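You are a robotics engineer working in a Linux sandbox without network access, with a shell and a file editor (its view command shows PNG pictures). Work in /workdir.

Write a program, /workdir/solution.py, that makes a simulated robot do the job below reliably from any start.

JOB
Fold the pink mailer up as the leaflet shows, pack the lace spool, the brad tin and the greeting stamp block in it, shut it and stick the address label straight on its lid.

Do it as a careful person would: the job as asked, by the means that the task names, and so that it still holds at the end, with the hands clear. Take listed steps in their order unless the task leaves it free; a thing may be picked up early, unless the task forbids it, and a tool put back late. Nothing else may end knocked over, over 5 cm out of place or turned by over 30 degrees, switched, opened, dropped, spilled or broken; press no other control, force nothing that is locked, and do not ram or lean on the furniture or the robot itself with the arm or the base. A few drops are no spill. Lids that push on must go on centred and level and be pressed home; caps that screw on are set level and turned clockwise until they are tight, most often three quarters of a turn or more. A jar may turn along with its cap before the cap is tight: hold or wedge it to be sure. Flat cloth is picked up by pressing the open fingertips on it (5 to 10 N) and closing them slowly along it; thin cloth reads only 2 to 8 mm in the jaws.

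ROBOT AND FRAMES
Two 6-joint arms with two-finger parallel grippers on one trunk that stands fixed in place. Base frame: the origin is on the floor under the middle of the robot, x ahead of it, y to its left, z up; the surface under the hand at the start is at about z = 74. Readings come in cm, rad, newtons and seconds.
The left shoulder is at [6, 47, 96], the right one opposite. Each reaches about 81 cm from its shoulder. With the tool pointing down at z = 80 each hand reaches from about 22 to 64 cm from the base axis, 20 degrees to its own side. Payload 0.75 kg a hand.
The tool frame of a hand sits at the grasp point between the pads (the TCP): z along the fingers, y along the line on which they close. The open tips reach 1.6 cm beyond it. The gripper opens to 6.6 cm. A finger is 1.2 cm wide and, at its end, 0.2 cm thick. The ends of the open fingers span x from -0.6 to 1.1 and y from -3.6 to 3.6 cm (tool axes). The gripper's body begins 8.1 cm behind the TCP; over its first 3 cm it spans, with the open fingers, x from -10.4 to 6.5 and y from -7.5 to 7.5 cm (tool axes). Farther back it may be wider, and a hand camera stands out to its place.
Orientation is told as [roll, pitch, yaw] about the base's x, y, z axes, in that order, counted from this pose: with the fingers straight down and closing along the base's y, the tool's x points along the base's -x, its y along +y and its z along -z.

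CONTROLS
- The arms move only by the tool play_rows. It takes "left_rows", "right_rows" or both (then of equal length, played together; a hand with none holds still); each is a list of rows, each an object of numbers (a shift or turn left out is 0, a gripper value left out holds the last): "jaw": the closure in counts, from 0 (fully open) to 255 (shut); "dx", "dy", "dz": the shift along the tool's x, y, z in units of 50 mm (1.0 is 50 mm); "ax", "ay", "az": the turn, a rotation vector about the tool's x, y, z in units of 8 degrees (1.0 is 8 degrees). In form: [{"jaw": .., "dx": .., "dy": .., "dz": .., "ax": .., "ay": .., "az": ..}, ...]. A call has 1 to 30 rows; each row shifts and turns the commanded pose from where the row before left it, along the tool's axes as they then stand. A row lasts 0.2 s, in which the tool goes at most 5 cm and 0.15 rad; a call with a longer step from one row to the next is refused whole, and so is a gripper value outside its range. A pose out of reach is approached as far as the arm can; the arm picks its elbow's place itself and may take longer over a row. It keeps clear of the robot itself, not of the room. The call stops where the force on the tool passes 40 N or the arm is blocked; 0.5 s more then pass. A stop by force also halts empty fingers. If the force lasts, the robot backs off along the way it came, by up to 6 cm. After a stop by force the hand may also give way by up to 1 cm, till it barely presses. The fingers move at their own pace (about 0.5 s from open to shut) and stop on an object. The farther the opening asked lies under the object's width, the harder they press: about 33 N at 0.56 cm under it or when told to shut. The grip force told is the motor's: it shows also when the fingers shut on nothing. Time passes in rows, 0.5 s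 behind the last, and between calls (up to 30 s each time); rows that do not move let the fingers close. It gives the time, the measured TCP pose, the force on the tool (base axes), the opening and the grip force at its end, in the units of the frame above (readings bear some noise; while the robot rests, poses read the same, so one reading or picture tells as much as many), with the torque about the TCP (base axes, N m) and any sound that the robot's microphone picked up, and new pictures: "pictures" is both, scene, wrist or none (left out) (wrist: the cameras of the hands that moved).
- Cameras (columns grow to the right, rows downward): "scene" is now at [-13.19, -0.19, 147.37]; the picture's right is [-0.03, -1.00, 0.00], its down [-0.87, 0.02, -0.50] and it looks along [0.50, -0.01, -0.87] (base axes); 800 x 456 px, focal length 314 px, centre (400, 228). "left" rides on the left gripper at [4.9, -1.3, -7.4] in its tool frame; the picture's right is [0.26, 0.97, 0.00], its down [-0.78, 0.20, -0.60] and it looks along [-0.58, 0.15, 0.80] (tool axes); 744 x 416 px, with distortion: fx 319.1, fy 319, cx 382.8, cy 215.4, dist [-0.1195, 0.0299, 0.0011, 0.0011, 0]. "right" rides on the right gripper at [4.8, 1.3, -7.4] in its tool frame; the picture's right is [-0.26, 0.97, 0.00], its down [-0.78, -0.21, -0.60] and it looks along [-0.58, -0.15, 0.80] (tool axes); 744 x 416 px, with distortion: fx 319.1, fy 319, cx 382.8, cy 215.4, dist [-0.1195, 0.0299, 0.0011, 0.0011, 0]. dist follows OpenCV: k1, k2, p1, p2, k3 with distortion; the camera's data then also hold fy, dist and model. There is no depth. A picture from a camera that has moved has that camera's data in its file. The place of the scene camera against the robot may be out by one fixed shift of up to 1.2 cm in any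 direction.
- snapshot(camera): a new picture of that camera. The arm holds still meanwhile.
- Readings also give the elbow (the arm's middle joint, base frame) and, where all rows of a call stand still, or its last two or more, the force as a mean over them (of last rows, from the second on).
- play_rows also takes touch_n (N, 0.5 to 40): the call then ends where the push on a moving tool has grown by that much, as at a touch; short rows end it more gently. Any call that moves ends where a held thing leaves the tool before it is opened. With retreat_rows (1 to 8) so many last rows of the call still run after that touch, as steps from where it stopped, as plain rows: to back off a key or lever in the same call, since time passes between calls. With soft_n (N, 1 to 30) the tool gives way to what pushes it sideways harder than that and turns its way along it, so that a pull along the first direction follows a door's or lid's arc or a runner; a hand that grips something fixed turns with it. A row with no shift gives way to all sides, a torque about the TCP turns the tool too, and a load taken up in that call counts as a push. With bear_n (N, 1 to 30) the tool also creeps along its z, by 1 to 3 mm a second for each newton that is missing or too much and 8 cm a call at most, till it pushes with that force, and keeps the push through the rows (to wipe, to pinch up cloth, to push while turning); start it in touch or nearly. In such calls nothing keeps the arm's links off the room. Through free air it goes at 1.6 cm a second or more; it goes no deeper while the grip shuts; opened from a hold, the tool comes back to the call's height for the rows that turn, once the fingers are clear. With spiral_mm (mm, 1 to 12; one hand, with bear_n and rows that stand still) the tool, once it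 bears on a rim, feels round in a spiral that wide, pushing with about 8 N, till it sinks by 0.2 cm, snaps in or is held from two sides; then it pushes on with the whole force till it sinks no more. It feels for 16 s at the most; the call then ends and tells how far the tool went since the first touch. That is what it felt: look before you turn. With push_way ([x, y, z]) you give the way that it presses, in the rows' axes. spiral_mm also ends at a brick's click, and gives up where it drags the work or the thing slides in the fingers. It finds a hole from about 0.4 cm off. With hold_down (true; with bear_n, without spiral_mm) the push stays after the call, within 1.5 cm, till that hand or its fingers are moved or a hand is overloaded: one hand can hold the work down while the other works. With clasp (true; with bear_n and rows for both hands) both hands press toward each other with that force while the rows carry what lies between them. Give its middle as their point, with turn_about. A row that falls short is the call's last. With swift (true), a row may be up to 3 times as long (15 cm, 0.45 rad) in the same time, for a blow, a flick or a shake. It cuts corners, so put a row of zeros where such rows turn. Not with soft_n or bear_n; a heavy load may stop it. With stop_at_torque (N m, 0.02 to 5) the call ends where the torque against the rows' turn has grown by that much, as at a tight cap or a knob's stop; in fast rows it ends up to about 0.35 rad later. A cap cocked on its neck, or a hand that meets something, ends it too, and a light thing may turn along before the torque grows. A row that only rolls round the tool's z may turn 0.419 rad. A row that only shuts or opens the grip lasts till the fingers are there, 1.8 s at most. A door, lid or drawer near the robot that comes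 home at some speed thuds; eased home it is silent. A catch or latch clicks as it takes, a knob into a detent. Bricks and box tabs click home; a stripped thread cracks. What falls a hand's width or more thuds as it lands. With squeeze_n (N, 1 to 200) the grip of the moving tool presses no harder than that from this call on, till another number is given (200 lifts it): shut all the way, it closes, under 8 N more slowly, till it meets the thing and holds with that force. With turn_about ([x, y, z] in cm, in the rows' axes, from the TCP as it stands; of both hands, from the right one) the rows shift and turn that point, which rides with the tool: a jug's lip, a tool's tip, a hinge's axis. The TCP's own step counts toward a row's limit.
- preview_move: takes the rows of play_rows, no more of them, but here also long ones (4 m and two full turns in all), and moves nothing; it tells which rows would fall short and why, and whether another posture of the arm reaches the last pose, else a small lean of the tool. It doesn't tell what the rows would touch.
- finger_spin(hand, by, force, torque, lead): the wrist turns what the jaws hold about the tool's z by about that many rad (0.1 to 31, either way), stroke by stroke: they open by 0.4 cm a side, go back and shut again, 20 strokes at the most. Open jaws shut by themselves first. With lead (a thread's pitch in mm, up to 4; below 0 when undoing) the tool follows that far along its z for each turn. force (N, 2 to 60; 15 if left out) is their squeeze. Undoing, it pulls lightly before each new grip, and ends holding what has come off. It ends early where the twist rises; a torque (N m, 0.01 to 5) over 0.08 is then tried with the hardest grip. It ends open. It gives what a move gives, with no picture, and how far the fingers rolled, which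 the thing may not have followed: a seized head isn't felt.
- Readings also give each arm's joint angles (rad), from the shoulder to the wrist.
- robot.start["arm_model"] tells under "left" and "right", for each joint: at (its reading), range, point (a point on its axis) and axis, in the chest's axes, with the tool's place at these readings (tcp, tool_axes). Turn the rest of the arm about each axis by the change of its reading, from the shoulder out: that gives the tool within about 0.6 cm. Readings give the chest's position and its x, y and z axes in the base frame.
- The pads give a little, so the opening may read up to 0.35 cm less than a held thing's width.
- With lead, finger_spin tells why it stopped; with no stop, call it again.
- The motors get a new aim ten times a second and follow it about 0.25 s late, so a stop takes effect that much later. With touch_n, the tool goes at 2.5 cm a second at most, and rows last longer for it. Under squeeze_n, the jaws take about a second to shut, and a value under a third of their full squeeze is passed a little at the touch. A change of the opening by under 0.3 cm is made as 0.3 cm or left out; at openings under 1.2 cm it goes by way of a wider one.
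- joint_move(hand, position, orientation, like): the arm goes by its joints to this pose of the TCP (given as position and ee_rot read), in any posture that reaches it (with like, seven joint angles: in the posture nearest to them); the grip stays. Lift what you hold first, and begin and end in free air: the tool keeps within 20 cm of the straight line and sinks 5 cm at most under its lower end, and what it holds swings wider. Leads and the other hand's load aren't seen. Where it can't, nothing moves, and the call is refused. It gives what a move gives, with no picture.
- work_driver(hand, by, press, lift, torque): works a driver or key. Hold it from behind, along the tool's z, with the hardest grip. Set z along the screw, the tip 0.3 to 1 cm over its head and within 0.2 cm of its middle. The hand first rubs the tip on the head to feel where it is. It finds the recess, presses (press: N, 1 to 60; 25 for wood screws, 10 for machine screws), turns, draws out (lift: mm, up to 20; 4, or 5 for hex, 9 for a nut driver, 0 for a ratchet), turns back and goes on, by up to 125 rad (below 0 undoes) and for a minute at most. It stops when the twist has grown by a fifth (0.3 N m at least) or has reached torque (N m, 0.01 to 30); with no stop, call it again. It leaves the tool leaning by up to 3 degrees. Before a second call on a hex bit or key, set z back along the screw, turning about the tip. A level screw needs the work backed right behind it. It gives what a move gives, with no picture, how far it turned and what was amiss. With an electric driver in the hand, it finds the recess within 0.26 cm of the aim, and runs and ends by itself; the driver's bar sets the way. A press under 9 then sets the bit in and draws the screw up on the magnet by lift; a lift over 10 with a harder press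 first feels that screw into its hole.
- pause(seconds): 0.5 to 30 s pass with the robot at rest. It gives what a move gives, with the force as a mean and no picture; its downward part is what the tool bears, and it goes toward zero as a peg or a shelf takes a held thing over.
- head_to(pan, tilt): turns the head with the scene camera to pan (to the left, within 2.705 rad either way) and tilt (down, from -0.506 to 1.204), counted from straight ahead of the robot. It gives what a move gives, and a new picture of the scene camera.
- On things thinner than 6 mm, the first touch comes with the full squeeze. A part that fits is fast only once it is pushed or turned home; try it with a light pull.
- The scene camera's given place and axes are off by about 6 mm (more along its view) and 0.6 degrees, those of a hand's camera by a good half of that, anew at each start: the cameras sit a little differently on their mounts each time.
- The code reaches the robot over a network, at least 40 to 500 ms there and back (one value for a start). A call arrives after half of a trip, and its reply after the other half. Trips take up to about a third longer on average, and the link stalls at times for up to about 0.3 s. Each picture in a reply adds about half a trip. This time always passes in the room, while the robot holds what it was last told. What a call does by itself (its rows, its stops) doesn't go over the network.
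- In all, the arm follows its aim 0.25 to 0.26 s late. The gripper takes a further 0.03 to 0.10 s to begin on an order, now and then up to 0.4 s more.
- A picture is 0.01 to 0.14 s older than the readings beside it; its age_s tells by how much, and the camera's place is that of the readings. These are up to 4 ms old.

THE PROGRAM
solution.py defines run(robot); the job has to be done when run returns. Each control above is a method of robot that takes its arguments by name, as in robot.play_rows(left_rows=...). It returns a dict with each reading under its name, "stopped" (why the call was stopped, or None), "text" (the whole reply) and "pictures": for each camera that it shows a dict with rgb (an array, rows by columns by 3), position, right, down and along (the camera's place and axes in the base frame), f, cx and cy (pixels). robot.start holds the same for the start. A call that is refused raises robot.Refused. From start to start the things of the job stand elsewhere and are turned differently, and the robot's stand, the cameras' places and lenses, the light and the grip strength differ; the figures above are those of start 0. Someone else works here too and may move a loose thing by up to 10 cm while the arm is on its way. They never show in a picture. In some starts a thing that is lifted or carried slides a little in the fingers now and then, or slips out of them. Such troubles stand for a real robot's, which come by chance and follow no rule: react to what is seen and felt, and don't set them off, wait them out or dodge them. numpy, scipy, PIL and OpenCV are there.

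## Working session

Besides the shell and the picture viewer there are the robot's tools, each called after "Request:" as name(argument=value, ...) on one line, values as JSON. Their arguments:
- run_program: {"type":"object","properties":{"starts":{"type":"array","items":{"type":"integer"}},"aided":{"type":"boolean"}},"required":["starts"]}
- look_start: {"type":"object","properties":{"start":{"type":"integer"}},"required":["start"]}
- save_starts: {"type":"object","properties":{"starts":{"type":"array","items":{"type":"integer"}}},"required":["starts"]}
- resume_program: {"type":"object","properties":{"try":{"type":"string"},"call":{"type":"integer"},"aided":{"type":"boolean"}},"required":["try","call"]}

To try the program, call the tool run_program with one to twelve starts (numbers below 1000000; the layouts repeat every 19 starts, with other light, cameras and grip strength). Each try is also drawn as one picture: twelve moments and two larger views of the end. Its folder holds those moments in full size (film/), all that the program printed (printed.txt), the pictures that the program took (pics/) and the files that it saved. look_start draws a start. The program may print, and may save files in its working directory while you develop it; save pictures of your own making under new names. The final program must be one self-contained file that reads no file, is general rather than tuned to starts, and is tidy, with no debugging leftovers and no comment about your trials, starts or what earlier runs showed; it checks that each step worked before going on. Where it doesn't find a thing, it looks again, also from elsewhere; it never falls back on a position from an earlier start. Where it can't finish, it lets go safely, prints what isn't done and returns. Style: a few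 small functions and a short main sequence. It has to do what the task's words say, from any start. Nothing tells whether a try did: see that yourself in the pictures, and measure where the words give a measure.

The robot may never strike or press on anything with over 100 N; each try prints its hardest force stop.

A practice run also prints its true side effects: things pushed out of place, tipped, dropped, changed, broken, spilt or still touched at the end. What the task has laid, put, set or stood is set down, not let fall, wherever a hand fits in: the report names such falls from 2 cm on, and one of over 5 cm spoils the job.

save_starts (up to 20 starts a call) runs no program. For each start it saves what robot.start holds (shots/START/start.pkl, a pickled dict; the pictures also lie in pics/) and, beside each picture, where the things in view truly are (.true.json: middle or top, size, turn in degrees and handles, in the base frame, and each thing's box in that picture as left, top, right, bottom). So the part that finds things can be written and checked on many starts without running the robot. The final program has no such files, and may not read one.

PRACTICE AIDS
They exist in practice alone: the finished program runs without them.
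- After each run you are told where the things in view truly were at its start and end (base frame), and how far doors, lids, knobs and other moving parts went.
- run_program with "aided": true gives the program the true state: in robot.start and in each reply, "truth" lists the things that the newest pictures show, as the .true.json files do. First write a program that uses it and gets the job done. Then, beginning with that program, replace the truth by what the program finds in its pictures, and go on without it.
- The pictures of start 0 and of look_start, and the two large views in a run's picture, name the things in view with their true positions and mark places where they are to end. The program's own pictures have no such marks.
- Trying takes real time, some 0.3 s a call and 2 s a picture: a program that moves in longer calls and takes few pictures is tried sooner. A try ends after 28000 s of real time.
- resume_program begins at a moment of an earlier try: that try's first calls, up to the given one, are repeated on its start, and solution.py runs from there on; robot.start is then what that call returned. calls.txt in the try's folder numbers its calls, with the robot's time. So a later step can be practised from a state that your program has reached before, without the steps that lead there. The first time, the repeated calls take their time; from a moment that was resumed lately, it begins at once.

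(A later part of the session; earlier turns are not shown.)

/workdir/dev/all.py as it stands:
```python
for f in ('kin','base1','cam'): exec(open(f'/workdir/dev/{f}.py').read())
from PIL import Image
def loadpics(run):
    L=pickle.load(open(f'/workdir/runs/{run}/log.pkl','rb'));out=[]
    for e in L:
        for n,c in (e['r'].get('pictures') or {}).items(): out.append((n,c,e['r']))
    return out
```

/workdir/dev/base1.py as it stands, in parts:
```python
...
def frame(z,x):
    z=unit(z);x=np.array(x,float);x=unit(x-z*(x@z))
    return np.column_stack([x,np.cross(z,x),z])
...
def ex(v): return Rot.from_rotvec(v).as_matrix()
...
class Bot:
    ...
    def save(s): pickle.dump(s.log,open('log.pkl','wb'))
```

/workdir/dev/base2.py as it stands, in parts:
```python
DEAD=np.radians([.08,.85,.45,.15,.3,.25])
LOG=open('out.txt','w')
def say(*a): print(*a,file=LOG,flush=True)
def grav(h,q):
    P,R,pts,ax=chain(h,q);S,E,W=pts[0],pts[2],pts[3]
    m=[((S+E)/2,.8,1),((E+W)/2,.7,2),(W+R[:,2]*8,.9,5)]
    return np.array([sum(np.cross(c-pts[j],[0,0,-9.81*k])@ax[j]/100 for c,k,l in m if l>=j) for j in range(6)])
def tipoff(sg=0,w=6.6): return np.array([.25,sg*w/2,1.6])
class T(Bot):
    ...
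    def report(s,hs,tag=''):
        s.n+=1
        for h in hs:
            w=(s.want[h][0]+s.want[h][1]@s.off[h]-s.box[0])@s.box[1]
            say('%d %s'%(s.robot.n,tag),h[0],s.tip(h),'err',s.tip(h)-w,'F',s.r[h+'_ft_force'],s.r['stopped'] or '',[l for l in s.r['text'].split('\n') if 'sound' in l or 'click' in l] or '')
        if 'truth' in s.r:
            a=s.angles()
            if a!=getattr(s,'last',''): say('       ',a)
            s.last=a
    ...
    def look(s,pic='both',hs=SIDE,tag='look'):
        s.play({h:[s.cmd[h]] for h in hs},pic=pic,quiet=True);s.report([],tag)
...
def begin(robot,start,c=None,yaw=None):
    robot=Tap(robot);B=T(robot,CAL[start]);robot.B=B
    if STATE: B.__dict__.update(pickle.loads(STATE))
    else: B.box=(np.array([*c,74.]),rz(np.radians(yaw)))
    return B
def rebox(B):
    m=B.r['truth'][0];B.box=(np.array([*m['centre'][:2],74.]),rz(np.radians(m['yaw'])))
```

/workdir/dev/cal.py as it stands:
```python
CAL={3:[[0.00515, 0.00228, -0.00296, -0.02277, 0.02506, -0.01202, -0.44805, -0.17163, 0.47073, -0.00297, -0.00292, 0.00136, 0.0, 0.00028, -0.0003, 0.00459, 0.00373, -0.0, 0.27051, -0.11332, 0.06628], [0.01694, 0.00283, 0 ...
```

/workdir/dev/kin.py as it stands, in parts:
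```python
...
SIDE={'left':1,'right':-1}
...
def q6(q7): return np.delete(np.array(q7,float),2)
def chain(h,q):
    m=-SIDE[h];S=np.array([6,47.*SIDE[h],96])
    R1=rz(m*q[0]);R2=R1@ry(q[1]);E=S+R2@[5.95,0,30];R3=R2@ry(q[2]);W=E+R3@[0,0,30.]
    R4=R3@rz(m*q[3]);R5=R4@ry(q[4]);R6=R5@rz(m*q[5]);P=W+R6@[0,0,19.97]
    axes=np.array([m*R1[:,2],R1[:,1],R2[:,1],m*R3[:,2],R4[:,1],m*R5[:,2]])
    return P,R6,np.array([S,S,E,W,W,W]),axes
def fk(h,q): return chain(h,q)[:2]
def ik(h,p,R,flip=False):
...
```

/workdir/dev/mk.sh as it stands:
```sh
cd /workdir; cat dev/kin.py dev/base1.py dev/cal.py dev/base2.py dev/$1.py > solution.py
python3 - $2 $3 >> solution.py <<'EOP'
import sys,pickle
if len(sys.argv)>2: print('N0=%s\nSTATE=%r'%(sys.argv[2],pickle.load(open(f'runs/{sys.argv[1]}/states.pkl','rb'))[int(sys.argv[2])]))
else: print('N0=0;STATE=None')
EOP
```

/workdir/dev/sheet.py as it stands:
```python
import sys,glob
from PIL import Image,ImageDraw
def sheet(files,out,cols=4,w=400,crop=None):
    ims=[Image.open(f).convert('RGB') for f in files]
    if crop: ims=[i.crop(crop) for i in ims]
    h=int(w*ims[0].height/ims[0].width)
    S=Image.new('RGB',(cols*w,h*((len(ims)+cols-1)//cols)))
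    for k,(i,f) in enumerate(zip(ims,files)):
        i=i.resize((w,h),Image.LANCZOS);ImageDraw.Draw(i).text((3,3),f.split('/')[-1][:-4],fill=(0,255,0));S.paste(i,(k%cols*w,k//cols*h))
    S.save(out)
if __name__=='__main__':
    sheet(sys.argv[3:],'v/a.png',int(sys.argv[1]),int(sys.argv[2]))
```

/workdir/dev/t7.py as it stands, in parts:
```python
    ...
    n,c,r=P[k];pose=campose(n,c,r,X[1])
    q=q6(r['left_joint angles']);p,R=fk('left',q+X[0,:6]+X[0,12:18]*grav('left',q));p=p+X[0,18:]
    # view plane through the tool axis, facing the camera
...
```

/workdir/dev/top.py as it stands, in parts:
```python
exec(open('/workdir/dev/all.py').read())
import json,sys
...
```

View /workdir/v/a.png

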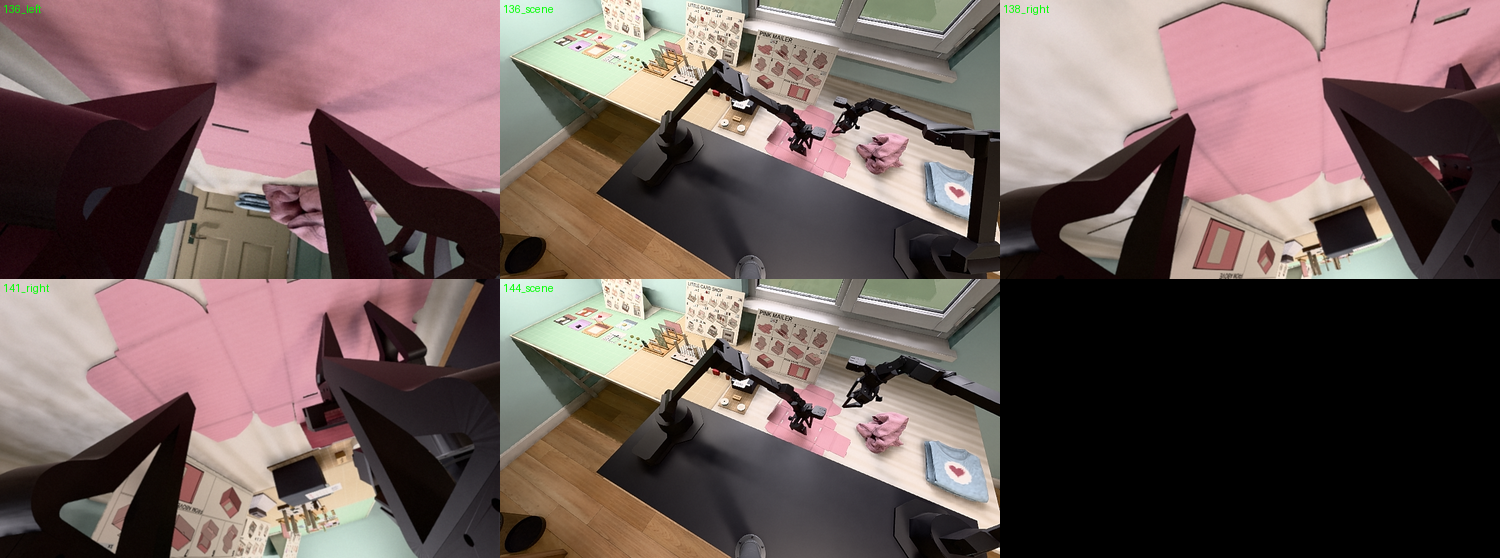

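```bash
cd /workdir; cat > dev/e11.py <<'E'
def run(robot):
    B=begin(robot,3);B.look('none',['left']);rebox(B)
    Rr=frame([-.35,-.12,-1],[1,0,0])
    B.run({'right':[([10.3,22.6,.8],Rr),([10.3,22.6,-.3],Rr)]},.5,tag='down')
    B.run({'right':[([10.3,21.6,-.25],Rr)]},.3,tag='slide')
    B.run({'right':[([10.3,20.6,-.15],Rr)]},.3,tag='slide');rebox(B)
    def arc(a,r): return [10.3,5.65+r*np.cos(np.radians(a)),.0+r*np.sin(np.radians(a))]
    for a0,a in((0,5),(5,12),(12,25),(25,40),(40,60),(60,80)):
        B.run({'right':[(arc(b,15.0-.01*b),ex([np.radians(min(b,30)*.5),0,0])@Rr) for b in np.linspace(a0,a,4)[1:]]},.5,tag='up %d'%a,pic='wrist' if a in(12,60) else 'none')
    B.run({'right':[(arc(78,19),Rr)]},1.5,tag='off',pic='scene')
    B.save()
E
sh dev/mk.sh e11 015_start3 99
```

```text
(no output)
```

Request:
resume_program(try="015_start3", call=99, aided=true)

```text
start 3: the program ran to its end; ended at 261 s after 11 calls; force stops 0; side effects: swap box is still touched; picture: runs/016_start3/film.png
truly, at the start (base frame, cm): pink mailer middle [31.2, -2.5, 74.1], turned -92.0 degrees; lace spool middle [29.0, 38.9, 75.3], turned 93.0 degrees; pink mailer inside top [31.6, -2.5, 74.3], turned -92.0 degrees; brad tin middle [29.5, 29.5, 75.3], turned -87.0 degrees; greeting stamp block middle [34.2, 34.5, 75.3], turned -87.0 degrees; address label middle [41.0, 34.8, 82.0], turned -87.0 degrees; pink mailer front wall middle [22.4, -2.2, 74.1], turned to 0.0 degrees (shut 90.0, open 0.0); pink mailer left outer wall middle [31.6, 10.0, 74.1], turned to -0.0 degrees (shut 90.0, open 0.0); pink mailer left front ear middle [22.9, 9.3, 74.1], turned to -0.0 degrees (shut 90.0, open 0.0); pink mailer left wall top middle [31.7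, 13.5, 74.1], turned to 0.0 degrees (shut 90.0, open 0.0); pink mailer back wall middle [40.0, -2.7, 74.1], turned to -0.0 degrees (shut 90.0, open 0.0); pink mailer left back ear middle [40.2, 8.8, 74.1], turned to 0.0 degrees (shut 90.0, open 0.0); pink mailer left inner wall middle [31.8, 16.9, 74.1], turned to 0.0 degrees (shut 90.0, open 0.0); pink mailer right front ear middle [22.2, -13.7, 74.1], turned to -0.0 degrees (shut 90.0, open 0.0); pink mailer right outer wall middle [30.9, -15.0, 74.1], turned to -0.0 degrees (shut 90.0, open 0.0); pink mailer right back ear middle [39.6, -14.2, 74.1], turned to 0.0 degrees (shut 90.0, open 0.0)
truly, at the end (base frame, cm): pink mailer middle [33.0, -0.3, 74.1], turned -97.0 degrees; lace spool middle [29.0, 38.9, 75.3], turned 93.0 degrees; pink mailer inside top [33.4, -0.4, 74.3], turned -97.0 degrees; brad tin middle [29.5, 29.5, 75.3], turned -87.0 degrees; greeting stamp block middle [34.2, 34.5, 75.3], turned -87.0 degrees; address label middle [41.0, 34.8, 82.0], turned -87.0 degrees; pink mailer front wall middle [24.3, 0.8, 74.2], turned to 0.0 degrees (shut 90.0, open 0.0); pink mailer right outer wall middle [31.4, -12.7, 74.2], turned to 0.0 degrees (shut 90.0, open 0.0); pink mailer right front ear middle [23.0, -10.6, 74.2], turned to 0.0 degrees (shut 90.0, open 0.0); pink mailer back wall middle [41.8, -1.5, 74.2], turned to 0.0 degrees (shut 90.0, open 0.0); pink mailer right wall top middle [31.0, -16.2, 74.2], turned to -0.0 degrees (shut 90.0, open 0.0); pink mailer right back ear middle [40.1, -12.8, 74.2], turned to 0.0 degrees (shut 90.0, open 0.0); pink mailer right inner wall middle [30.5, -19.6, 74.2], turned to -0.0 degrees (shut 90.0, open 0.0); pink mailer left outer wall middle [34.7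, 12.1, 74.2], turned to 0.2 degrees (shut 90.0, open 0.0); pink mailer left front ear middle [25.9, 12.2, 74.2], turned to 0.0 degrees (shut 90.0, open 0.0); pink mailer left inner wall middle [35.0, 14.3, 77.8], turned to 12.5 degrees (shut 90.0, open 0.0)
truly, parts that move: pink mailer front wall turns from 90 (shut) to 0 (open) degrees: 0 at the start, 0 to 0 on the way, 0 at the end; pink mailer left outer wall turns from 90 (shut) to 0 (open) degrees: -0 at the start, -0 to 0.3 on the way, 0.2 at the end; pink mailer left front ear turns from 90 (shut) to 0 (open) degrees: -0 at the start, -0 to -0 on the way, 0 at the end; pink mailer left wall top turns from 90 (shut) to 0 (open) degrees: 0 at the start, 0 to 93.1 on the way, 93.1 at the end; pink mailer back wall turns from 90 (shut) to 0 (open) degrees: -0 at the start, -0 to -0 on the way, 0 at the end; pink mailer left back ear turns from 90 (shut) to 0 (open) degrees: 0 at the start, 0 to 0 on the way, 0 at the end; pink mailer left inner wall turns from 90 (shut) to 0 (open) degrees: 0 at the start, 0 to 12.5 on the way, 12.5 at the end; pink mailer right front ear turns from 90 (shut) to 0 (open) degrees: -0 at the start, -0 to -0 on the way, 0 at the end
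```

```bash
cd /workdir; cat runs/016_start3/out.txt
```

```text
101 down r [ 9.83 22.56  0.11] err [-0.47 -0.04  0.41] F [-3.8, -2.0, 1.8]  
102 slide r [10.32 21.64 -0.1 ] err [0.02 0.04 0.15] F [7.8, 4.0, -2.8]  
          box [33.0, -0.3, 74.1] -97.0 0
103 slide r [10.42 21.02  0.14] err [0.12 0.42 0.29] F [7.9, 2.5, -2.3]  
          box [33.0, -0.3, 74.1] -98.0 0
104 up 5 r [10.21 20.47  1.48] err [-0.09 -0.07  0.18] F [5.6, 3.8, -2.8]  
105 up 12 r [10.2  20.17  3.29] err [-0.1  -0.03  0.2 ] F [5.2, 2.9, -2.5]  
106 up 25 r [10.13 18.78  6.56] err [-0.17 -0.23  0.32] F [5.6, 3.5, -3.3]  
          box [33.0, -0.3, 74.1] -97.0 0
107 up 40 r [10.43 16.68  9.58] err [ 0.13 -0.15  0.2 ] F [3.2, 1.8, -3.0]  
108 up 60 r [10.42 12.63 13.07] err [ 0.12 -0.22  0.59] F [4.9, 2.9, -2.4]  
        liw=12  box [33.0, -0.3, 74.1] -97.0 0
109 up 80 r [10.51  8.13 14.52] err [0.21 0.01 0.54] F [3.5, 4.1, -1.6]  
110 off r [10.48  9.37 18.99] err [ 0.18 -0.23  0.41] F [-3.9, -3.2, -0.7]  
```

```bash
cd /workdir; cat > dev/t9.py <<'E'
exec(open('/workdir/dev/all.py').read())
exec(open('/workdir/dev/base2.py').read().replace("LOG=open('out.txt','w')","").split('def tipoff')[0])
import glob
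D=[]
for f in sorted(glob.glob('runs/0*_start3/log.pkl')):
    L=pickle.load(open(f,'rb'))
    for e in L:
        r=e['r']
        if r['stopped']: continue
        for h in e['hands']:
            q=q6(r[h+'_joint angles']);qc=ik(h,*e['cmd'][h],flip=q[4]<0)
            if qc is None: continue
            P,R,pts,ax=chain(h,q);F=np.array(r[h+'_ft_force']);M=np.array(r[h+'_moment'])
            tau=np.array([np.cross((P-pts[j])/100,F)@ax[j]+M@ax[j] for j in range(6)])
            D.append((f[5:8],h,q,qc-q,tau,grav(h,q),P))
dq=np.array([d[3] for d in D]);tau=np.array([d[4] for d in D]);G=np.array([d[5] for d in D]);ok=abs(dq).max(1)<.08
print(len(D),ok.sum())
for h in SIDE:
  m=ok&np.array([d[1]==h for d in D])
  for j in range(6):
    A=np.column_stack([tau[m,j],G[m,j],np.ones(m.sum())]);x=np.linalg.lstsq(A,np.degrees(dq[m,j]),rcond=None)[0]
    print(h,j,'deg per Nm, per grav, const',x.round(3),'res',np.std(A@x-np.degrees(dq[m,j])).round(3),'sd',np.degrees(dq[m,j]).std().round(2),'tau sd',tau[m,j].std().round(2))
for d in D:
    if d[0] in('015','016') and d[1]=='right': print(d[0],np.degrees(d[3]).round(2),d[4].round(2),d[5][1:3],d[6])
E
python3 dev/t9.py
```

```text
271 270
left 0 deg per Nm, per grav, const [-0.62  0.    0.14] res 0.29 sd 0.43 tau sd 0.5
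left 1 deg per Nm, per grav, const [-0.34  0.09 -1.12] res 0.636 sd 0.83 tau sd 1.53
left 2 deg per Nm, per grav, const [-0.31 -0.1   0.41] res 0.35 sd 0.54 tau sd 1.3
left 3 deg per Nm, per grav, const [-0.69 -0.52  0.89] res 0.41 sd 0.43 tau sd 0.19
left 4 deg per Nm, per grav, const [-0.1  -1.25 -0.11] res 0.374 sd 0.44 tau sd 0.95
left 5 deg per Nm, per grav, const [-2.08  0.   -0.49] res 0.503 sd 0.51 tau sd 0.05
right 0 deg per Nm, per grav, const [-0.2   0.    0.11] res 0.269 sd 0.28 tau sd 0.41
right 1 deg per Nm, per grav, const [-0.45 -0.07  0.39] res 0.723 sd 0.83 tau sd 0.88
right 2 deg per Nm, per grav, const [-0.24  0.04 -0.15] res 0.435 sd 0.52 tau sd 1.2
right 3 deg per Nm, per grav, const [-0.38  1.14 -0.34] res 0.649 sd 0.66 tau sd 0.11
right 4 deg per Nm, per grav, const [ 0.02  0.88 -0.25] res 0.397 sd 0.41 tau sd 0.86
right 5 deg per Nm, per grav, const [-4.45  0.    0.28] res 0.724 sd 0.74 tau sd 0.03
015 [-0.42 -0.86  0.07 -1.31  0.27  0.91] [-0.51  0.7  -0.69  0.13 -0.57  0.04] [5.69 2.68] [32.2  -9.94 83.88]
015 [ 0.23 -0.06  0.16 -1.17 -0.25  0.85] [ 0.48  0.59  1.75 -0.14  1.15 -0.02] [8.59 3.37] [ 51.24 -13.57  79.12]
015 [ 0.19 -1.78  0.96 -0.35 -0.89  0.  ] [-0.61  0.38 -1.61 -0.   -1.42 -0.01] [8.58 3.36] [ 50.96 -13.43  79.07]
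015 [ 0.18 -1.35  0.32 -0.33 -0.47  0.11] [-0.78  0.15 -1.94 -0.   -1.6  -0.03] [8.52 3.39] [ 50.84 -13.02  80.12]
015 [ 0.05  0.27 -0.67 -0.47  0.08  0.34] [ 0.17  0.56  0.73 -0.14  0.34 -0.01] [8.52 3.39] [ 50.71 -12.87  80.15]
015 [-0.28  0.18  0.41 -0.4  -0.63  0.01] [-0.11 -1.07 -0.49 -0.    0.09 -0.07] [8.56 3.3 ] [ 50.74 -13.12  77.77]
015 [-0.28  0.27  0.28 -0.4  -0.7   0.11] [-0.   -0.56  0.23 -0.1   0.47 -0.02] [8.57 3.28] [ 50.75 -13.13  77.24]
015 [-0.06 -1.65  0.72 -0.7  -0.26  0.29] [-0.61 -0.17 -2.04  0.21 -1.64  0.06] [8.44 3.29] [ 49.87 -13.14  78.52]
015 [ 0.08 -1.31  0.28 -0.71 -0.02  0.4 ] [-0.64  0.23 -1.81  0.11 -1.61 -0.03] [8.33 3.33] [ 49.49 -13.24  80.45]
015 [ 0.04 -1.56  0.74 -0.49 -0.12  0.13] [-0.88  0.49 -1.56  0.02 -1.53  0.02] [8.12 3.41] [ 48.28 -13.01  83.59]
015 [ 0.31 -1.4   0.44 -0.49 -0.06  0.4 ] [-0.67  0.72 -1.33 -0.08 -1.37 -0.01] [7.73 3.45] [ 46.02 -12.98  86.72]
015 [ 0.26 -1.02  0.06 -0.76 -0.17  0.7 ] [-0.32  0.07 -1.54  0.13 -1.04 -0.04] [7.11 3.48] [ 41.85 -12.39  89.88]
015 [ 0.18 -0.93  0.21 -0.81 -0.27  0.58] [-0.42  0.29 -1.38  0.11 -0.98 -0.  ] [6.49 3.47] [ 37.02 -11.73  91.38]
015 [-0.04 -0.7  -0.69 -0.47  0.15  0.24] [ 0.05  1.03  0.01  0.01 -0.52  0.  ] [6.54 3.66] [ 38.32 -11.96  96.14]
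016 [-0.3   0.21  0.14 -0.46 -0.66  0.06] [ 0.47 -0.1   0.99 -0.1   0.92 -0.04] [8.64 3.3 ] [ 51.26 -12.95  77.02]
016 [ 0.3  -1.42  0.37 -0.57 -0.39  0.47] [-0.87 -0.04 -2.09  0.13 -1.6   0.05] [8.49 3.24] [ 50.3  -13.29  76.8 ]
016 [ 0.59 -1.51  0.86 -0.35 -0.57  0.55] [-1.51 -0.2  -2.05 -0.16 -1.55 -0.03] [8.39 3.21] [ 49.67 -13.31  77.01]
016 [ 0.2  -1.32  0.18 -1.27 -0.14  0.67] [-0.23  0.46 -1.4   0.2  -1.06  0.04] [8.22 3.22] [ 49.07 -13.13  78.21]
016 [ 0.23 -1.48  0.59 -1.14 -0.56  0.67] [-0.51  0.43 -1.28  0.08 -1.02  0.01] [8.03 3.25] [ 48.63 -13.11  79.78]
016 [ 0.04 -1.27  0.55 -1.05 -0.84  0.62] [-0.45  0.98 -1.15  0.06 -0.95  0.04] [7.58 3.3 ] [ 47.01 -12.94  82.55]
016 [ 0.26 -1.06 -0.15 -1.04  0.52  0.93] [-0.39  1.03 -0.41 -0.11 -0.64 -0.03] [7.12 3.35] [ 44.76 -12.96  85.33]
016 [ 0.22 -0.53 -0.14 -1.09  0.27  0.71] [-0.71  0.61 -1.23 -0.05 -1.07  0.02] [6.54 3.44] [ 40.65 -12.35  88.76]
016 [ 0.36 -0.6  -0.11 -0.66 -0.05  0.53] [-0.01  0.52 -1.18  0.12 -0.77  0.04] [5.99 3.44] [ 36.11 -11.81  90.12]
016 [-0.04  1.1  -1.14 -0.32  0.36  0.22] [ 0.35  0.31  1.57 -0.24  0.96 -0.02] [6.48 3.65] [ 37.7  -11.73  95.79]
```

```bash
cd /workdir; cat > dev/t9.py <<'E'
exec(open('/workdir/dev/all.py').read())
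exec(open('/workdir/dev/base2.py').read().replace("LOG=open('out.txt','w')","").split('def tipoff')[0])
import glob
D=[]
for f in sorted(glob.glob('runs/0*_start*/log.pkl')):
    L=pickle.load(open(f,'rb'));last={}
    for e in L:
        r=e['r']
        for h in e['hands']:
            q=q6(r[h+'_joint angles']);qc=ik(h,*e['cmd'][h],flip=q[4]<0)
            if qc is None or r['stopped']: last.pop(h,0);continue
            P,R,pts,ax=chain(h,q)
            if h in last: D.append((f[5:15],h,q,qc-q,q-last[h],grav(h,q),P+R[:,2]*1.6))
            last[h]=q
dq=np.degrees([d[3] for d in D]);mv=np.degrees([d[4] for d in D]);G=np.array([d[5] for d in D]);ok=(abs(dq).max(1)<4)&np.array([d[6][2]>75.7 for d in D])
print(len(D),ok.sum())
for st in '30':
 for h in SIDE:
  for j in range(6):
    m=ok&np.array([d[1]==h and d[0][-1]==st for d in D])&(abs(mv[:,j])>1.)
    if m.sum()<8: continue
    A=np.column_stack([np.sign(mv[m,j]),G[m,j]-G[m,j].mean(),np.ones(m.sum())]);x=np.linalg.lstsq(A,dq[m,j],rcond=None)[0]
    print(st,h,j,m.sum(),'dead, per grav, const',x.round(3),'res',np.std(A@x-dq[m,j]).round(3))
for d in D:
    if d[0][:3] in('013',) and d[1]=='left': print(d[0],np.degrees(d[3]).round(2),np.degrees(d[4]).round(1))
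E
python3 dev/t9.py
```

```text
318 283
3 left 0 77 dead, per grav, const [0.17 0.   0.15] res 0.37
3 left 1 79 dead, per grav, const [ 0.67 -0.04 -0.53] res 0.554
3 left 2 85 dead, per grav, const [0.5  0.   0.03] res 0.339
3 left 3 67 dead, per grav, const [ 0.14 -1.77  0.99] res 0.493
3 left 4 82 dead, per grav, const [ 0.16 -1.19 -0.12] res 0.341
3 left 5 106 dead, per grav, const [ 0.2   0.   -0.42] res 0.509
3 right 0 42 dead, per grav, const [0.03 0.   0.06] res 0.203
3 right 1 46 dead, per grav, const [ 0.87 -0.23 -0.14] res 0.307
3 right 2 47 dead, per grav, const [ 0.38 -0.42 -0.17] res 0.448
3 right 3 38 dead, per grav, const [ 0.11  1.33 -0.54] res 0.605
3 right 4 47 dead, per grav, const [0.25 0.38 0.05] res 0.349
3 right 5 52 dead, per grav, const [0.2  0.   0.39] res 0.622
0 left 0 26 dead, per grav, const [ 0.06  0.   -0.03] res 0.196
0 left 1 28 dead, per grav, const [ 0.88 -0.21 -0.8 ] res 0.172
0 left 2 27 dead, per grav, const [ 0.4  -0.04  0.25] res 0.313
0 left 3 23 dead, per grav, const [ 0.07 -2.23  0.49] res 0.24
0 left 4 28 dead, per grav, const [ 0.38  0.1  -0.23] res 0.231
0 left 5 32 dead, per grav, const [ 0.24 -0.   -0.04] res 0.253
0 right 0 21 dead, per grav, const [-0.01  0.    0.18] res 0.217
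0 right 1 28 dead, per grav, const [ 0.79 -0.18  0.03] res 0.12
0 right 2 24 dead, per grav, const [ 0.44 -0.46 -0.08] res 0.264
0 right 3 27 dead, per grav, const [ 0.12  2.34 -0.26] res 0.278
0 right 4 29 dead, per grav, const [ 0.3  -0.54 -0.12] res 0.23
0 right 5 33 dead, per grav, const [ 0.06 -0.    0.27] res 0.408
013_start3 [-0.27 -1.28  0.56  0.72 -0.63 -0.8 ] [  6.7 -27.   29.4 -28.3 -16.  138.6]
013_start3 [-0.15  0.18  0.58  1.01 -0.52 -1.1 ] [-0.1  7.7  1.4  2.1 -8.7 -2.9]
013_start3 [ 0.83 -0.03 -0.22  1.07 -0.07 -0.27] [ 6.3  1.1 -9.3 -3.4  7.1 10.3]
013_start3 [-0.35 -1.25  0.27  1.37  0.24 -1.61] [-4.7 -1.5  7.9  2.3 -5.9 -7.5]
013_start3 [ 0.78  0.16 -0.49  1.22 -0.19 -0.51] [  6.3   2.6 -10.   -2.9   6.9   9.7]
013_start3 [-0.12 -1.14  0.5   1.08 -0.16 -1.21] [ -6.5  -2.7   9.8   3.2  -6.5 -10.1]
013_start3 [ 0.46  0.08 -0.44  1.24 -0.02 -0.39] [  8.3   4.6 -12.1  -3.5   6.5  11.6]
013_start3 [-0.35 -1.37  0.56  1.37 -0.27 -1.55] [ -8.   -4.4  12.    3.2  -6.4 -11.3]
013_start3 [ 0.41  0.31 -0.68  1.1  -0.43 -0.66] [  9.2   6.4 -13.6  -3.2   5.7  12.7]
013_start3 [-0.12 -1.37  0.39  1.37  0.01 -1.21] [ -9.4  -6.4  13.8   3.2  -6.  -13. ]
013_start3 [ 0.36  0.03 -0.52  0.85 -0.17  0.27] [ 10.1   8.9 -15.2  -2.6   4.6  12.5]
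013_start3 [-0.35 -1.48  0.39  0.91  0.24 -1.15] [ -9.9  -8.8  15.2   3.1  -4.8 -12.6]
013_start3 [ 0.59  0.28 -0.29  0.98 -0.95 -1.13] [  9.9  10.1 -15.8  -2.9   4.4  13.7]
013_start3 [-0.47 -1.54  0.68  1.08 -0.2  -1.04] [ -9.8 -10.   15.5   2.7  -4.4 -13.8]
013_start3 [-0.35 -1.08  0.5   0.79 -0.2  -0.81] [-0.1 -0.5  0.2  0.3  0.  -0.2]
```

```bash
cd /workdir; cat > dev/t10.py <<'E'
exec(open('/workdir/dev/t9.py').read().split("for st in '30'")[0])
Q=np.array([d[2] for d in D]);sd=np.array([SIDE[d[1]] for d in D])
def lever(d):
    h,q=d[1],d[2];P,R,pts,ax=chain(h,q);W=pts[3]
    return [np.cross(R[:,k],[0,0,-1])@ax[j] for j in(3,4,5) for k in(0,)]
Lv=np.array([lever(d) for d in D]);pred=np.zeros_like(dq)
for j in range(6):
    m=ok&(abs(mv[:,j])>1.)
    A=np.column_stack([np.sign(mv[:,j]),G[:,j],np.ones(len(G)),sd,Lv[:,max(j-3,0)]*(j>2),np.sign(mv[:,j])*abs(G[:,j])])
    x=least=np.linalg.lstsq(A[m],dq[m,j],rcond=None)[0];pred[:,j]=A@x
    print(j,m.sum(),'dead grav const side lev dead*G',x.round(3),'res',np.std(A[m]@x-dq[m,j]).round(3),np.median(abs(A[m]@x-dq[m,j])).round(3))
m=ok&(abs(mv[:,1:3])>1).all(1);E=[];E0=[]
for i in np.where(m)[0]:
    h,q=D[i][1:3];t=lambda q:(lambda p,R:p+1.6*R[:,2])(*fk(h,q))
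    E.append(t(q+np.radians(dq[i]-pred[i]))-t(q));E0.append(t(q+np.radians(dq[i])-np.sign(mv[i])*DEAD)-t(q))
print(np.mean(E,0),np.std(E,0),np.mean(E0,0),np.std(E0,0))
E
python3 dev/t10.py
```

```text
318 283
0 166 dead grav const side lev dead*G [ 0.1  -0.    0.1   0.01  0.    0.  ] res 0.309 0.131
1 181 dead grav const side lev dead*G [ 0.74 -0.16  0.77 -0.23  0.    0.01] res 0.426 0.165
2 183 dead grav const side lev dead*G [ 0.62  0.06 -0.23  0.12  0.   -0.05] res 0.373 0.237
3 155 dead grav const side lev dead*G [ 0.11 -0.7   0.17  0.63 -0.09  0.26] res 0.514 0.256
4 186 dead grav const side lev dead*G [ 0.19 -0.84  0.02 -0.09  0.03  0.26] res 0.332 0.215
5 223 dead grav const side lev dead*G [ 0.18  0.    0.03 -0.33  0.41  0.  ] res 0.506 0.254
[ 0.02  0.02 -0.01] [0.23 0.23 0.34] [-0.02 -0.16  0.39] [0.24 0.28 0.42]
```

```bash
cd /workdir; cat > dev/e11.py <<'E'
def run(robot):
    B=begin(robot,3);B.look('none',['left']);rebox(B)
    Rr=frame([-.35,-.12,-1],[1,0,0])
    B.run({'right':[([10.3,22.6,.8],Rr),([10.3,22.6,-1.],Rr)]},.5,tag='down')
    B.run({'right':[([10.3,20.3,-.9],Rr)]},.4,tag='slide',pic='wrist');rebox(B)
    def arc(a,r): return [10.3,5.65+r*np.cos(np.radians(a)),-.9+r*np.sin(np.radians(a))]
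    for a0,a in((0,4),(4,8),(8,14),(14,25),(25,40),(40,60),(60,80)):
        B.run({'right':[(arc(b,14.7+.01*b),ex([np.radians(min(b,30)*.5),0,0])@Rr) for b in np.linspace(a0,a,4)[1:]]},.3 if a<10 else .5,tag='up %d'%a,pic='wrist' if a in(4,14,60) else 'none')
    B.run({'right':[(arc(78,19),Rr)]},1.5,tag='off',pic='scene')
    B.save()
E
sh dev/mk.sh e11 015_start3 99
```

```text
(no output)
```

Request:
resume_program(try="015_start3", call=99, aided=true)

```text
start 3: the program ran to its end; ended at 262 s after 11 calls; force stops 0; side effects: swap box is still touched; picture: runs/017_start3/film.png
truly, at the start (base frame, cm): pink mailer middle [31.2, -2.5, 74.1], turned -92.0 degrees; lace spool middle [29.0, 38.9, 75.3], turned 93.0 degrees; pink mailer inside top [31.6, -2.5, 74.3], turned -92.0 degrees; brad tin middle [29.5, 29.5, 75.3], turned -87.0 degrees; greeting stamp block middle [34.2, 34.5, 75.3], turned -87.0 degrees; address label middle [41.0, 34.8, 82.0], turned -87.0 degrees; pink mailer front wall middle [22.4, -2.2, 74.1], turned to 0.0 degrees (shut 90.0, open 0.0); pink mailer left outer wall middle [31.6, 10.0, 74.1], turned to -0.0 degrees (shut 90.0, open 0.0); pink mailer left front ear middle [22.9, 9.3, 74.1], turned to -0.0 degrees (shut 90.0, open 0.0); pink mailer left wall top middle [31.7, 13.5, 74.1], turned to 0.0 degrees (shut 90.0, open 0.0); pink mailer back wall middle [40.0, -2.7, 74.1], turned to -0.0 degrees (shut 90.0, open 0.0); pink mailer left back ear middle [40.2, 8.8, 74.1], turned to 0.0 degrees (shut 90.0, open 0.0); pink mailer left inner wall middle [31.8, 16.9, 74.1], turned to 0.0 degrees (shut 90.0, open 0.0); pink mailer right front ear middle [22.2, -13.7, 74.1], turned to -0.0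 degrees (shut 90.0, open 0.0); pink mailer right outer wall middle [30.9, -15.0, 74.1], turned to -0.0 degrees (shut 90.0, open 0.0); pink mailer right back ear middle [39.6, -14.2, 74.1], turned to 0.0 degrees (shut 90.0, open 0.0)
truly, at the end (base frame, cm): pink mailer middle [33.0, -0.4, 74.1], turned -98.0 degrees; lace spool middle [29.0, 38.9, 75.3], turned 93.0 degrees; pink mailer inside top [33.4, -0.5, 74.3], turned -98.0 degrees; brad tin middle [29.5, 29.5, 75.3], turned -87.0 degrees; greeting stamp block middle [34.2, 34.5, 75.3], turned -87.0 degrees; address label middle [41.0, 34.8, 82.0], turned -87.0 degrees; pink mailer front wall middle [24.3, 0.9, 74.2], turned to 0.0 degrees (shut 90.0, open 0.0); pink mailer right outer wall middle [31.2, -12.8, 74.2], turned to 0.0 degrees (shut 90.0, open 0.0); pink mailer right front ear middle [22.7, -10.5, 74.2], turned to 0.0 degrees (shut 90.0, open 0.0); pink mailer back wall middle [41.7, -1.7, 74.2], turned to 0.0 degrees (shut 90.0, open 0.0); pink mailer right wall top middle [30.7, -16.2, 74.2], turned to -0.0 degrees (shut 90.0, open 0.0); pink mailer right back ear middle [39.9, -13.0, 74.2], turned to 0.0 degrees (shut 90.0, open 0.0); pink mailer right inner wall middle [30.2, -19.6, 74.2], turned to -0.0 degrees (shut 90.0, open 0.0); pink mailer left outer wall middle [34.8, 12.0, 74.2], turned to 0.2 degrees (shut 90.0, open 0.0); pink mailer left front ear middle [26.0, 12.2, 74.2], turned to 0.0 degrees (shut 90.0, open 0.0); pink mailer left inner wall middle [35.1, 14.2, 77.8], turned to 12.5 degrees (shut 90.0, open 0.0)
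truly, parts that move: pink mailer front wall turns from 90 (shut) to 0 (open) degrees: 0 at the start, 0 to 0 on the way, 0 at the end; pink mailer left outer wall turns from 90 (shut) to 0 (open) degrees: -0 at the start, -0 to 0.2 on the way, 0.2 at the end; pink mailer left front ear turns from 90 (shut) to 0 (open) degrees: -0 at the start, -0 to -0 on the way, 0 at the end; pink mailer left wall top turns from 90 (shut) to 0 (open) degrees: 0 at the start, 0 to 0 on the way, 0 at the end; pink mailer back wall turns from 90 (shut) to 0 (open) degrees: -0 at the start, -0 to -0 on the way, 0 at the end; pink mailer left back ear turns from 90 (shut) to 0 (open) degrees: 0 at the start, 0 to 0 on the way, 0 at the end; pink mailer left inner wall turns from 90 (shut) to 0 (open) degrees: 0 at the start, 0 to 12.5 on the way, 12.5 at the end; pink mailer right front ear turns from 90 (shut) to 0 (open) degrees: -0 at the start, -0 to -0 on the way, 0 at the end
```

```bash
cd /workdir; cat runs/017_start3/out.txt; python3 dev/sheet.py 2 600 $(ls runs/017_start3/pics/*right.png | tail -4)
```

```text
101 down r [ 9.78 22.64 -0.18] err [-0.52  0.04  0.82] F [-9.8, -6.1, 9.4]  
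102 slide r [10.69 21.4  -0.04] err [0.39 1.1  0.86] F [9.7, 3.1, -1.1]  
          box [32.9, -0.3, 74.2] -98.0 0
103 up 4 r [10.09 20.21  0.37] err [-0.21 -0.15  0.24] F [6.5, 3.2, -3.0]  
          box [32.9, -0.3, 74.1] -98.0 0
104 up 8 r [10.25 20.24  1.41] err [-0.05 -0.04  0.25] F [6.1, 3.3, -3.2]  
          box [32.9, -0.4, 74.1] -98.0 0
105 up 14 r [10.21 19.99  2.93] err [-0.09 -0.06  0.24] F [5.8, 3.7, -2.9]  
106 up 25 r [10.28 19.09  5.92] err [-0.02 -0.11  0.5 ] F [5.4, 3.4, -2.2]  
107 up 40 r [10.4  17.15  9.1 ] err [ 0.1  -0.06  0.29] F [5.2, 2.6, -2.4]  
          box [33.0, -0.4, 74.1] -98.0 0
108 up 60 r [10.45 13.12 12.97] err [ 0.15 -0.18  0.62] F [4.9, 4.3, -2.2]  
109 up 80 r [10.41  8.31 14.94] err [ 0.11 -0.03  0.58] F [3.8, 4.1, -1.4]  
        liw=12  box [33.0, -0.4, 74.1] -98.0 0
110 off r [10.42  9.44 18.17] err [ 0.12 -0.16  0.49] F [-3.5, -2.5, -0.8]  
```

View /workdir/v/a.png

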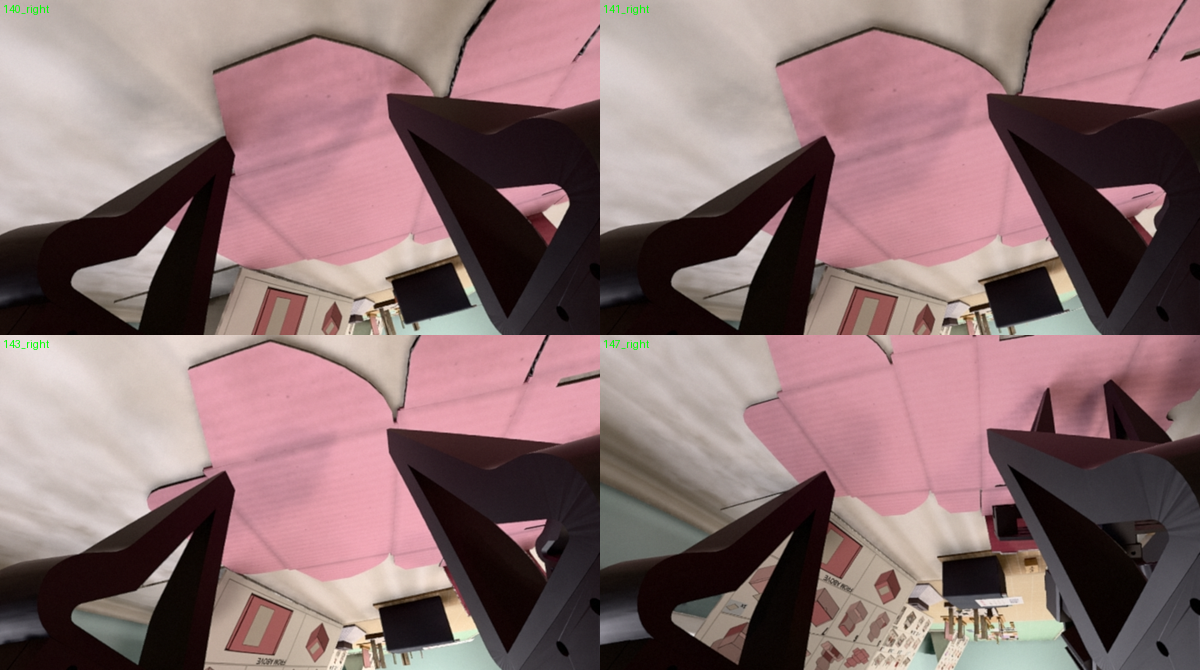

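```bash
cd /workdir
for g in osmesa egl; do MUJOCO_GL=$g python3 -c "
import mujoco;print(mujoco.__version__)
m=mujoco.MjModel.from_xml_string('<mujoco><worldbody><geom size=\"1\"/></worldbody></mujoco>');r=mujoco.Renderer(m);print('ok')" 2>&1 | tail -1; done; python3 -c "import mujoco;print(mujoco.__version__)"; python3 - <<'E'
import pickle
L=pickle.load(open('/workdir/runs/017_start3/log.pkl','rb'));r=L[1]['r']
print(r.keys());print(r['text'])
E
```

```text
AttributeError: 'NoneType' object has no attribute 'glGetError'
AttributeError: 'NoneType' object has no attribute 'eglQueryString'
3.10.0
dict_keys(['stopped', 'text', 'time', 'left_position', 'left_ee_rot', 'left_ft_force', 'left_moment', 'left_gripper_width', 'left_finger_force', 'left_joint angles', 'left_elbow', 'right_position', 'right_ee_rot', 'right_ft_force', 'right_moment', 'right_gripper_width', 'right_finger_force', 'right_joint angles', 'right_elbow', "right joints allow a turn about the tool's z of", 'chest position', 'chest axes', 'head pan, tilt', 'truth', 'pictures'])
time: 243.4
left_position: [30.9, -3.38, 76.43]
left_ee_rot: [0.009, -0.639, -1.667]
left_ft_force: [-3.2, 4.7, 7.6]
left_moment: [0.02, 0.27, -0.14]
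left_gripper_width: 4.53
left_finger_force: 0.5
left_joint angles: [0.979, 0.764, 0.0, 1.587, 0.99, 0.459, -1.52]
left_elbow: [20.0, 26.19, 113.49]
right_position: [51.34, -12.91, 76.74]
right_ee_rot: [0.148, -0.395, 1.346]
right_ft_force: [-9.8, -6.1, 9.4]
right_moment: [-0.21, -0.19, -0.12]
right_gripper_width: 6.5
right_finger_force: 0.2
right_joint angles: [0.51, 0.906, 0.0, 1.183, 0.485, 0.955, -1.133]
right_elbow: [29.81, -33.7, 109.82]
right joints allow a turn about the tool's z of: [4.189, -1.92]
chest position: [-0.04, -0.0, 96.01]
chest axes: [[1.0, 0.0, 0.0004], [0.0, 1.0, 0.0], [-0.0004, 0.0, 1.0]]
head pan, tilt: [0.468, 1.019]
```

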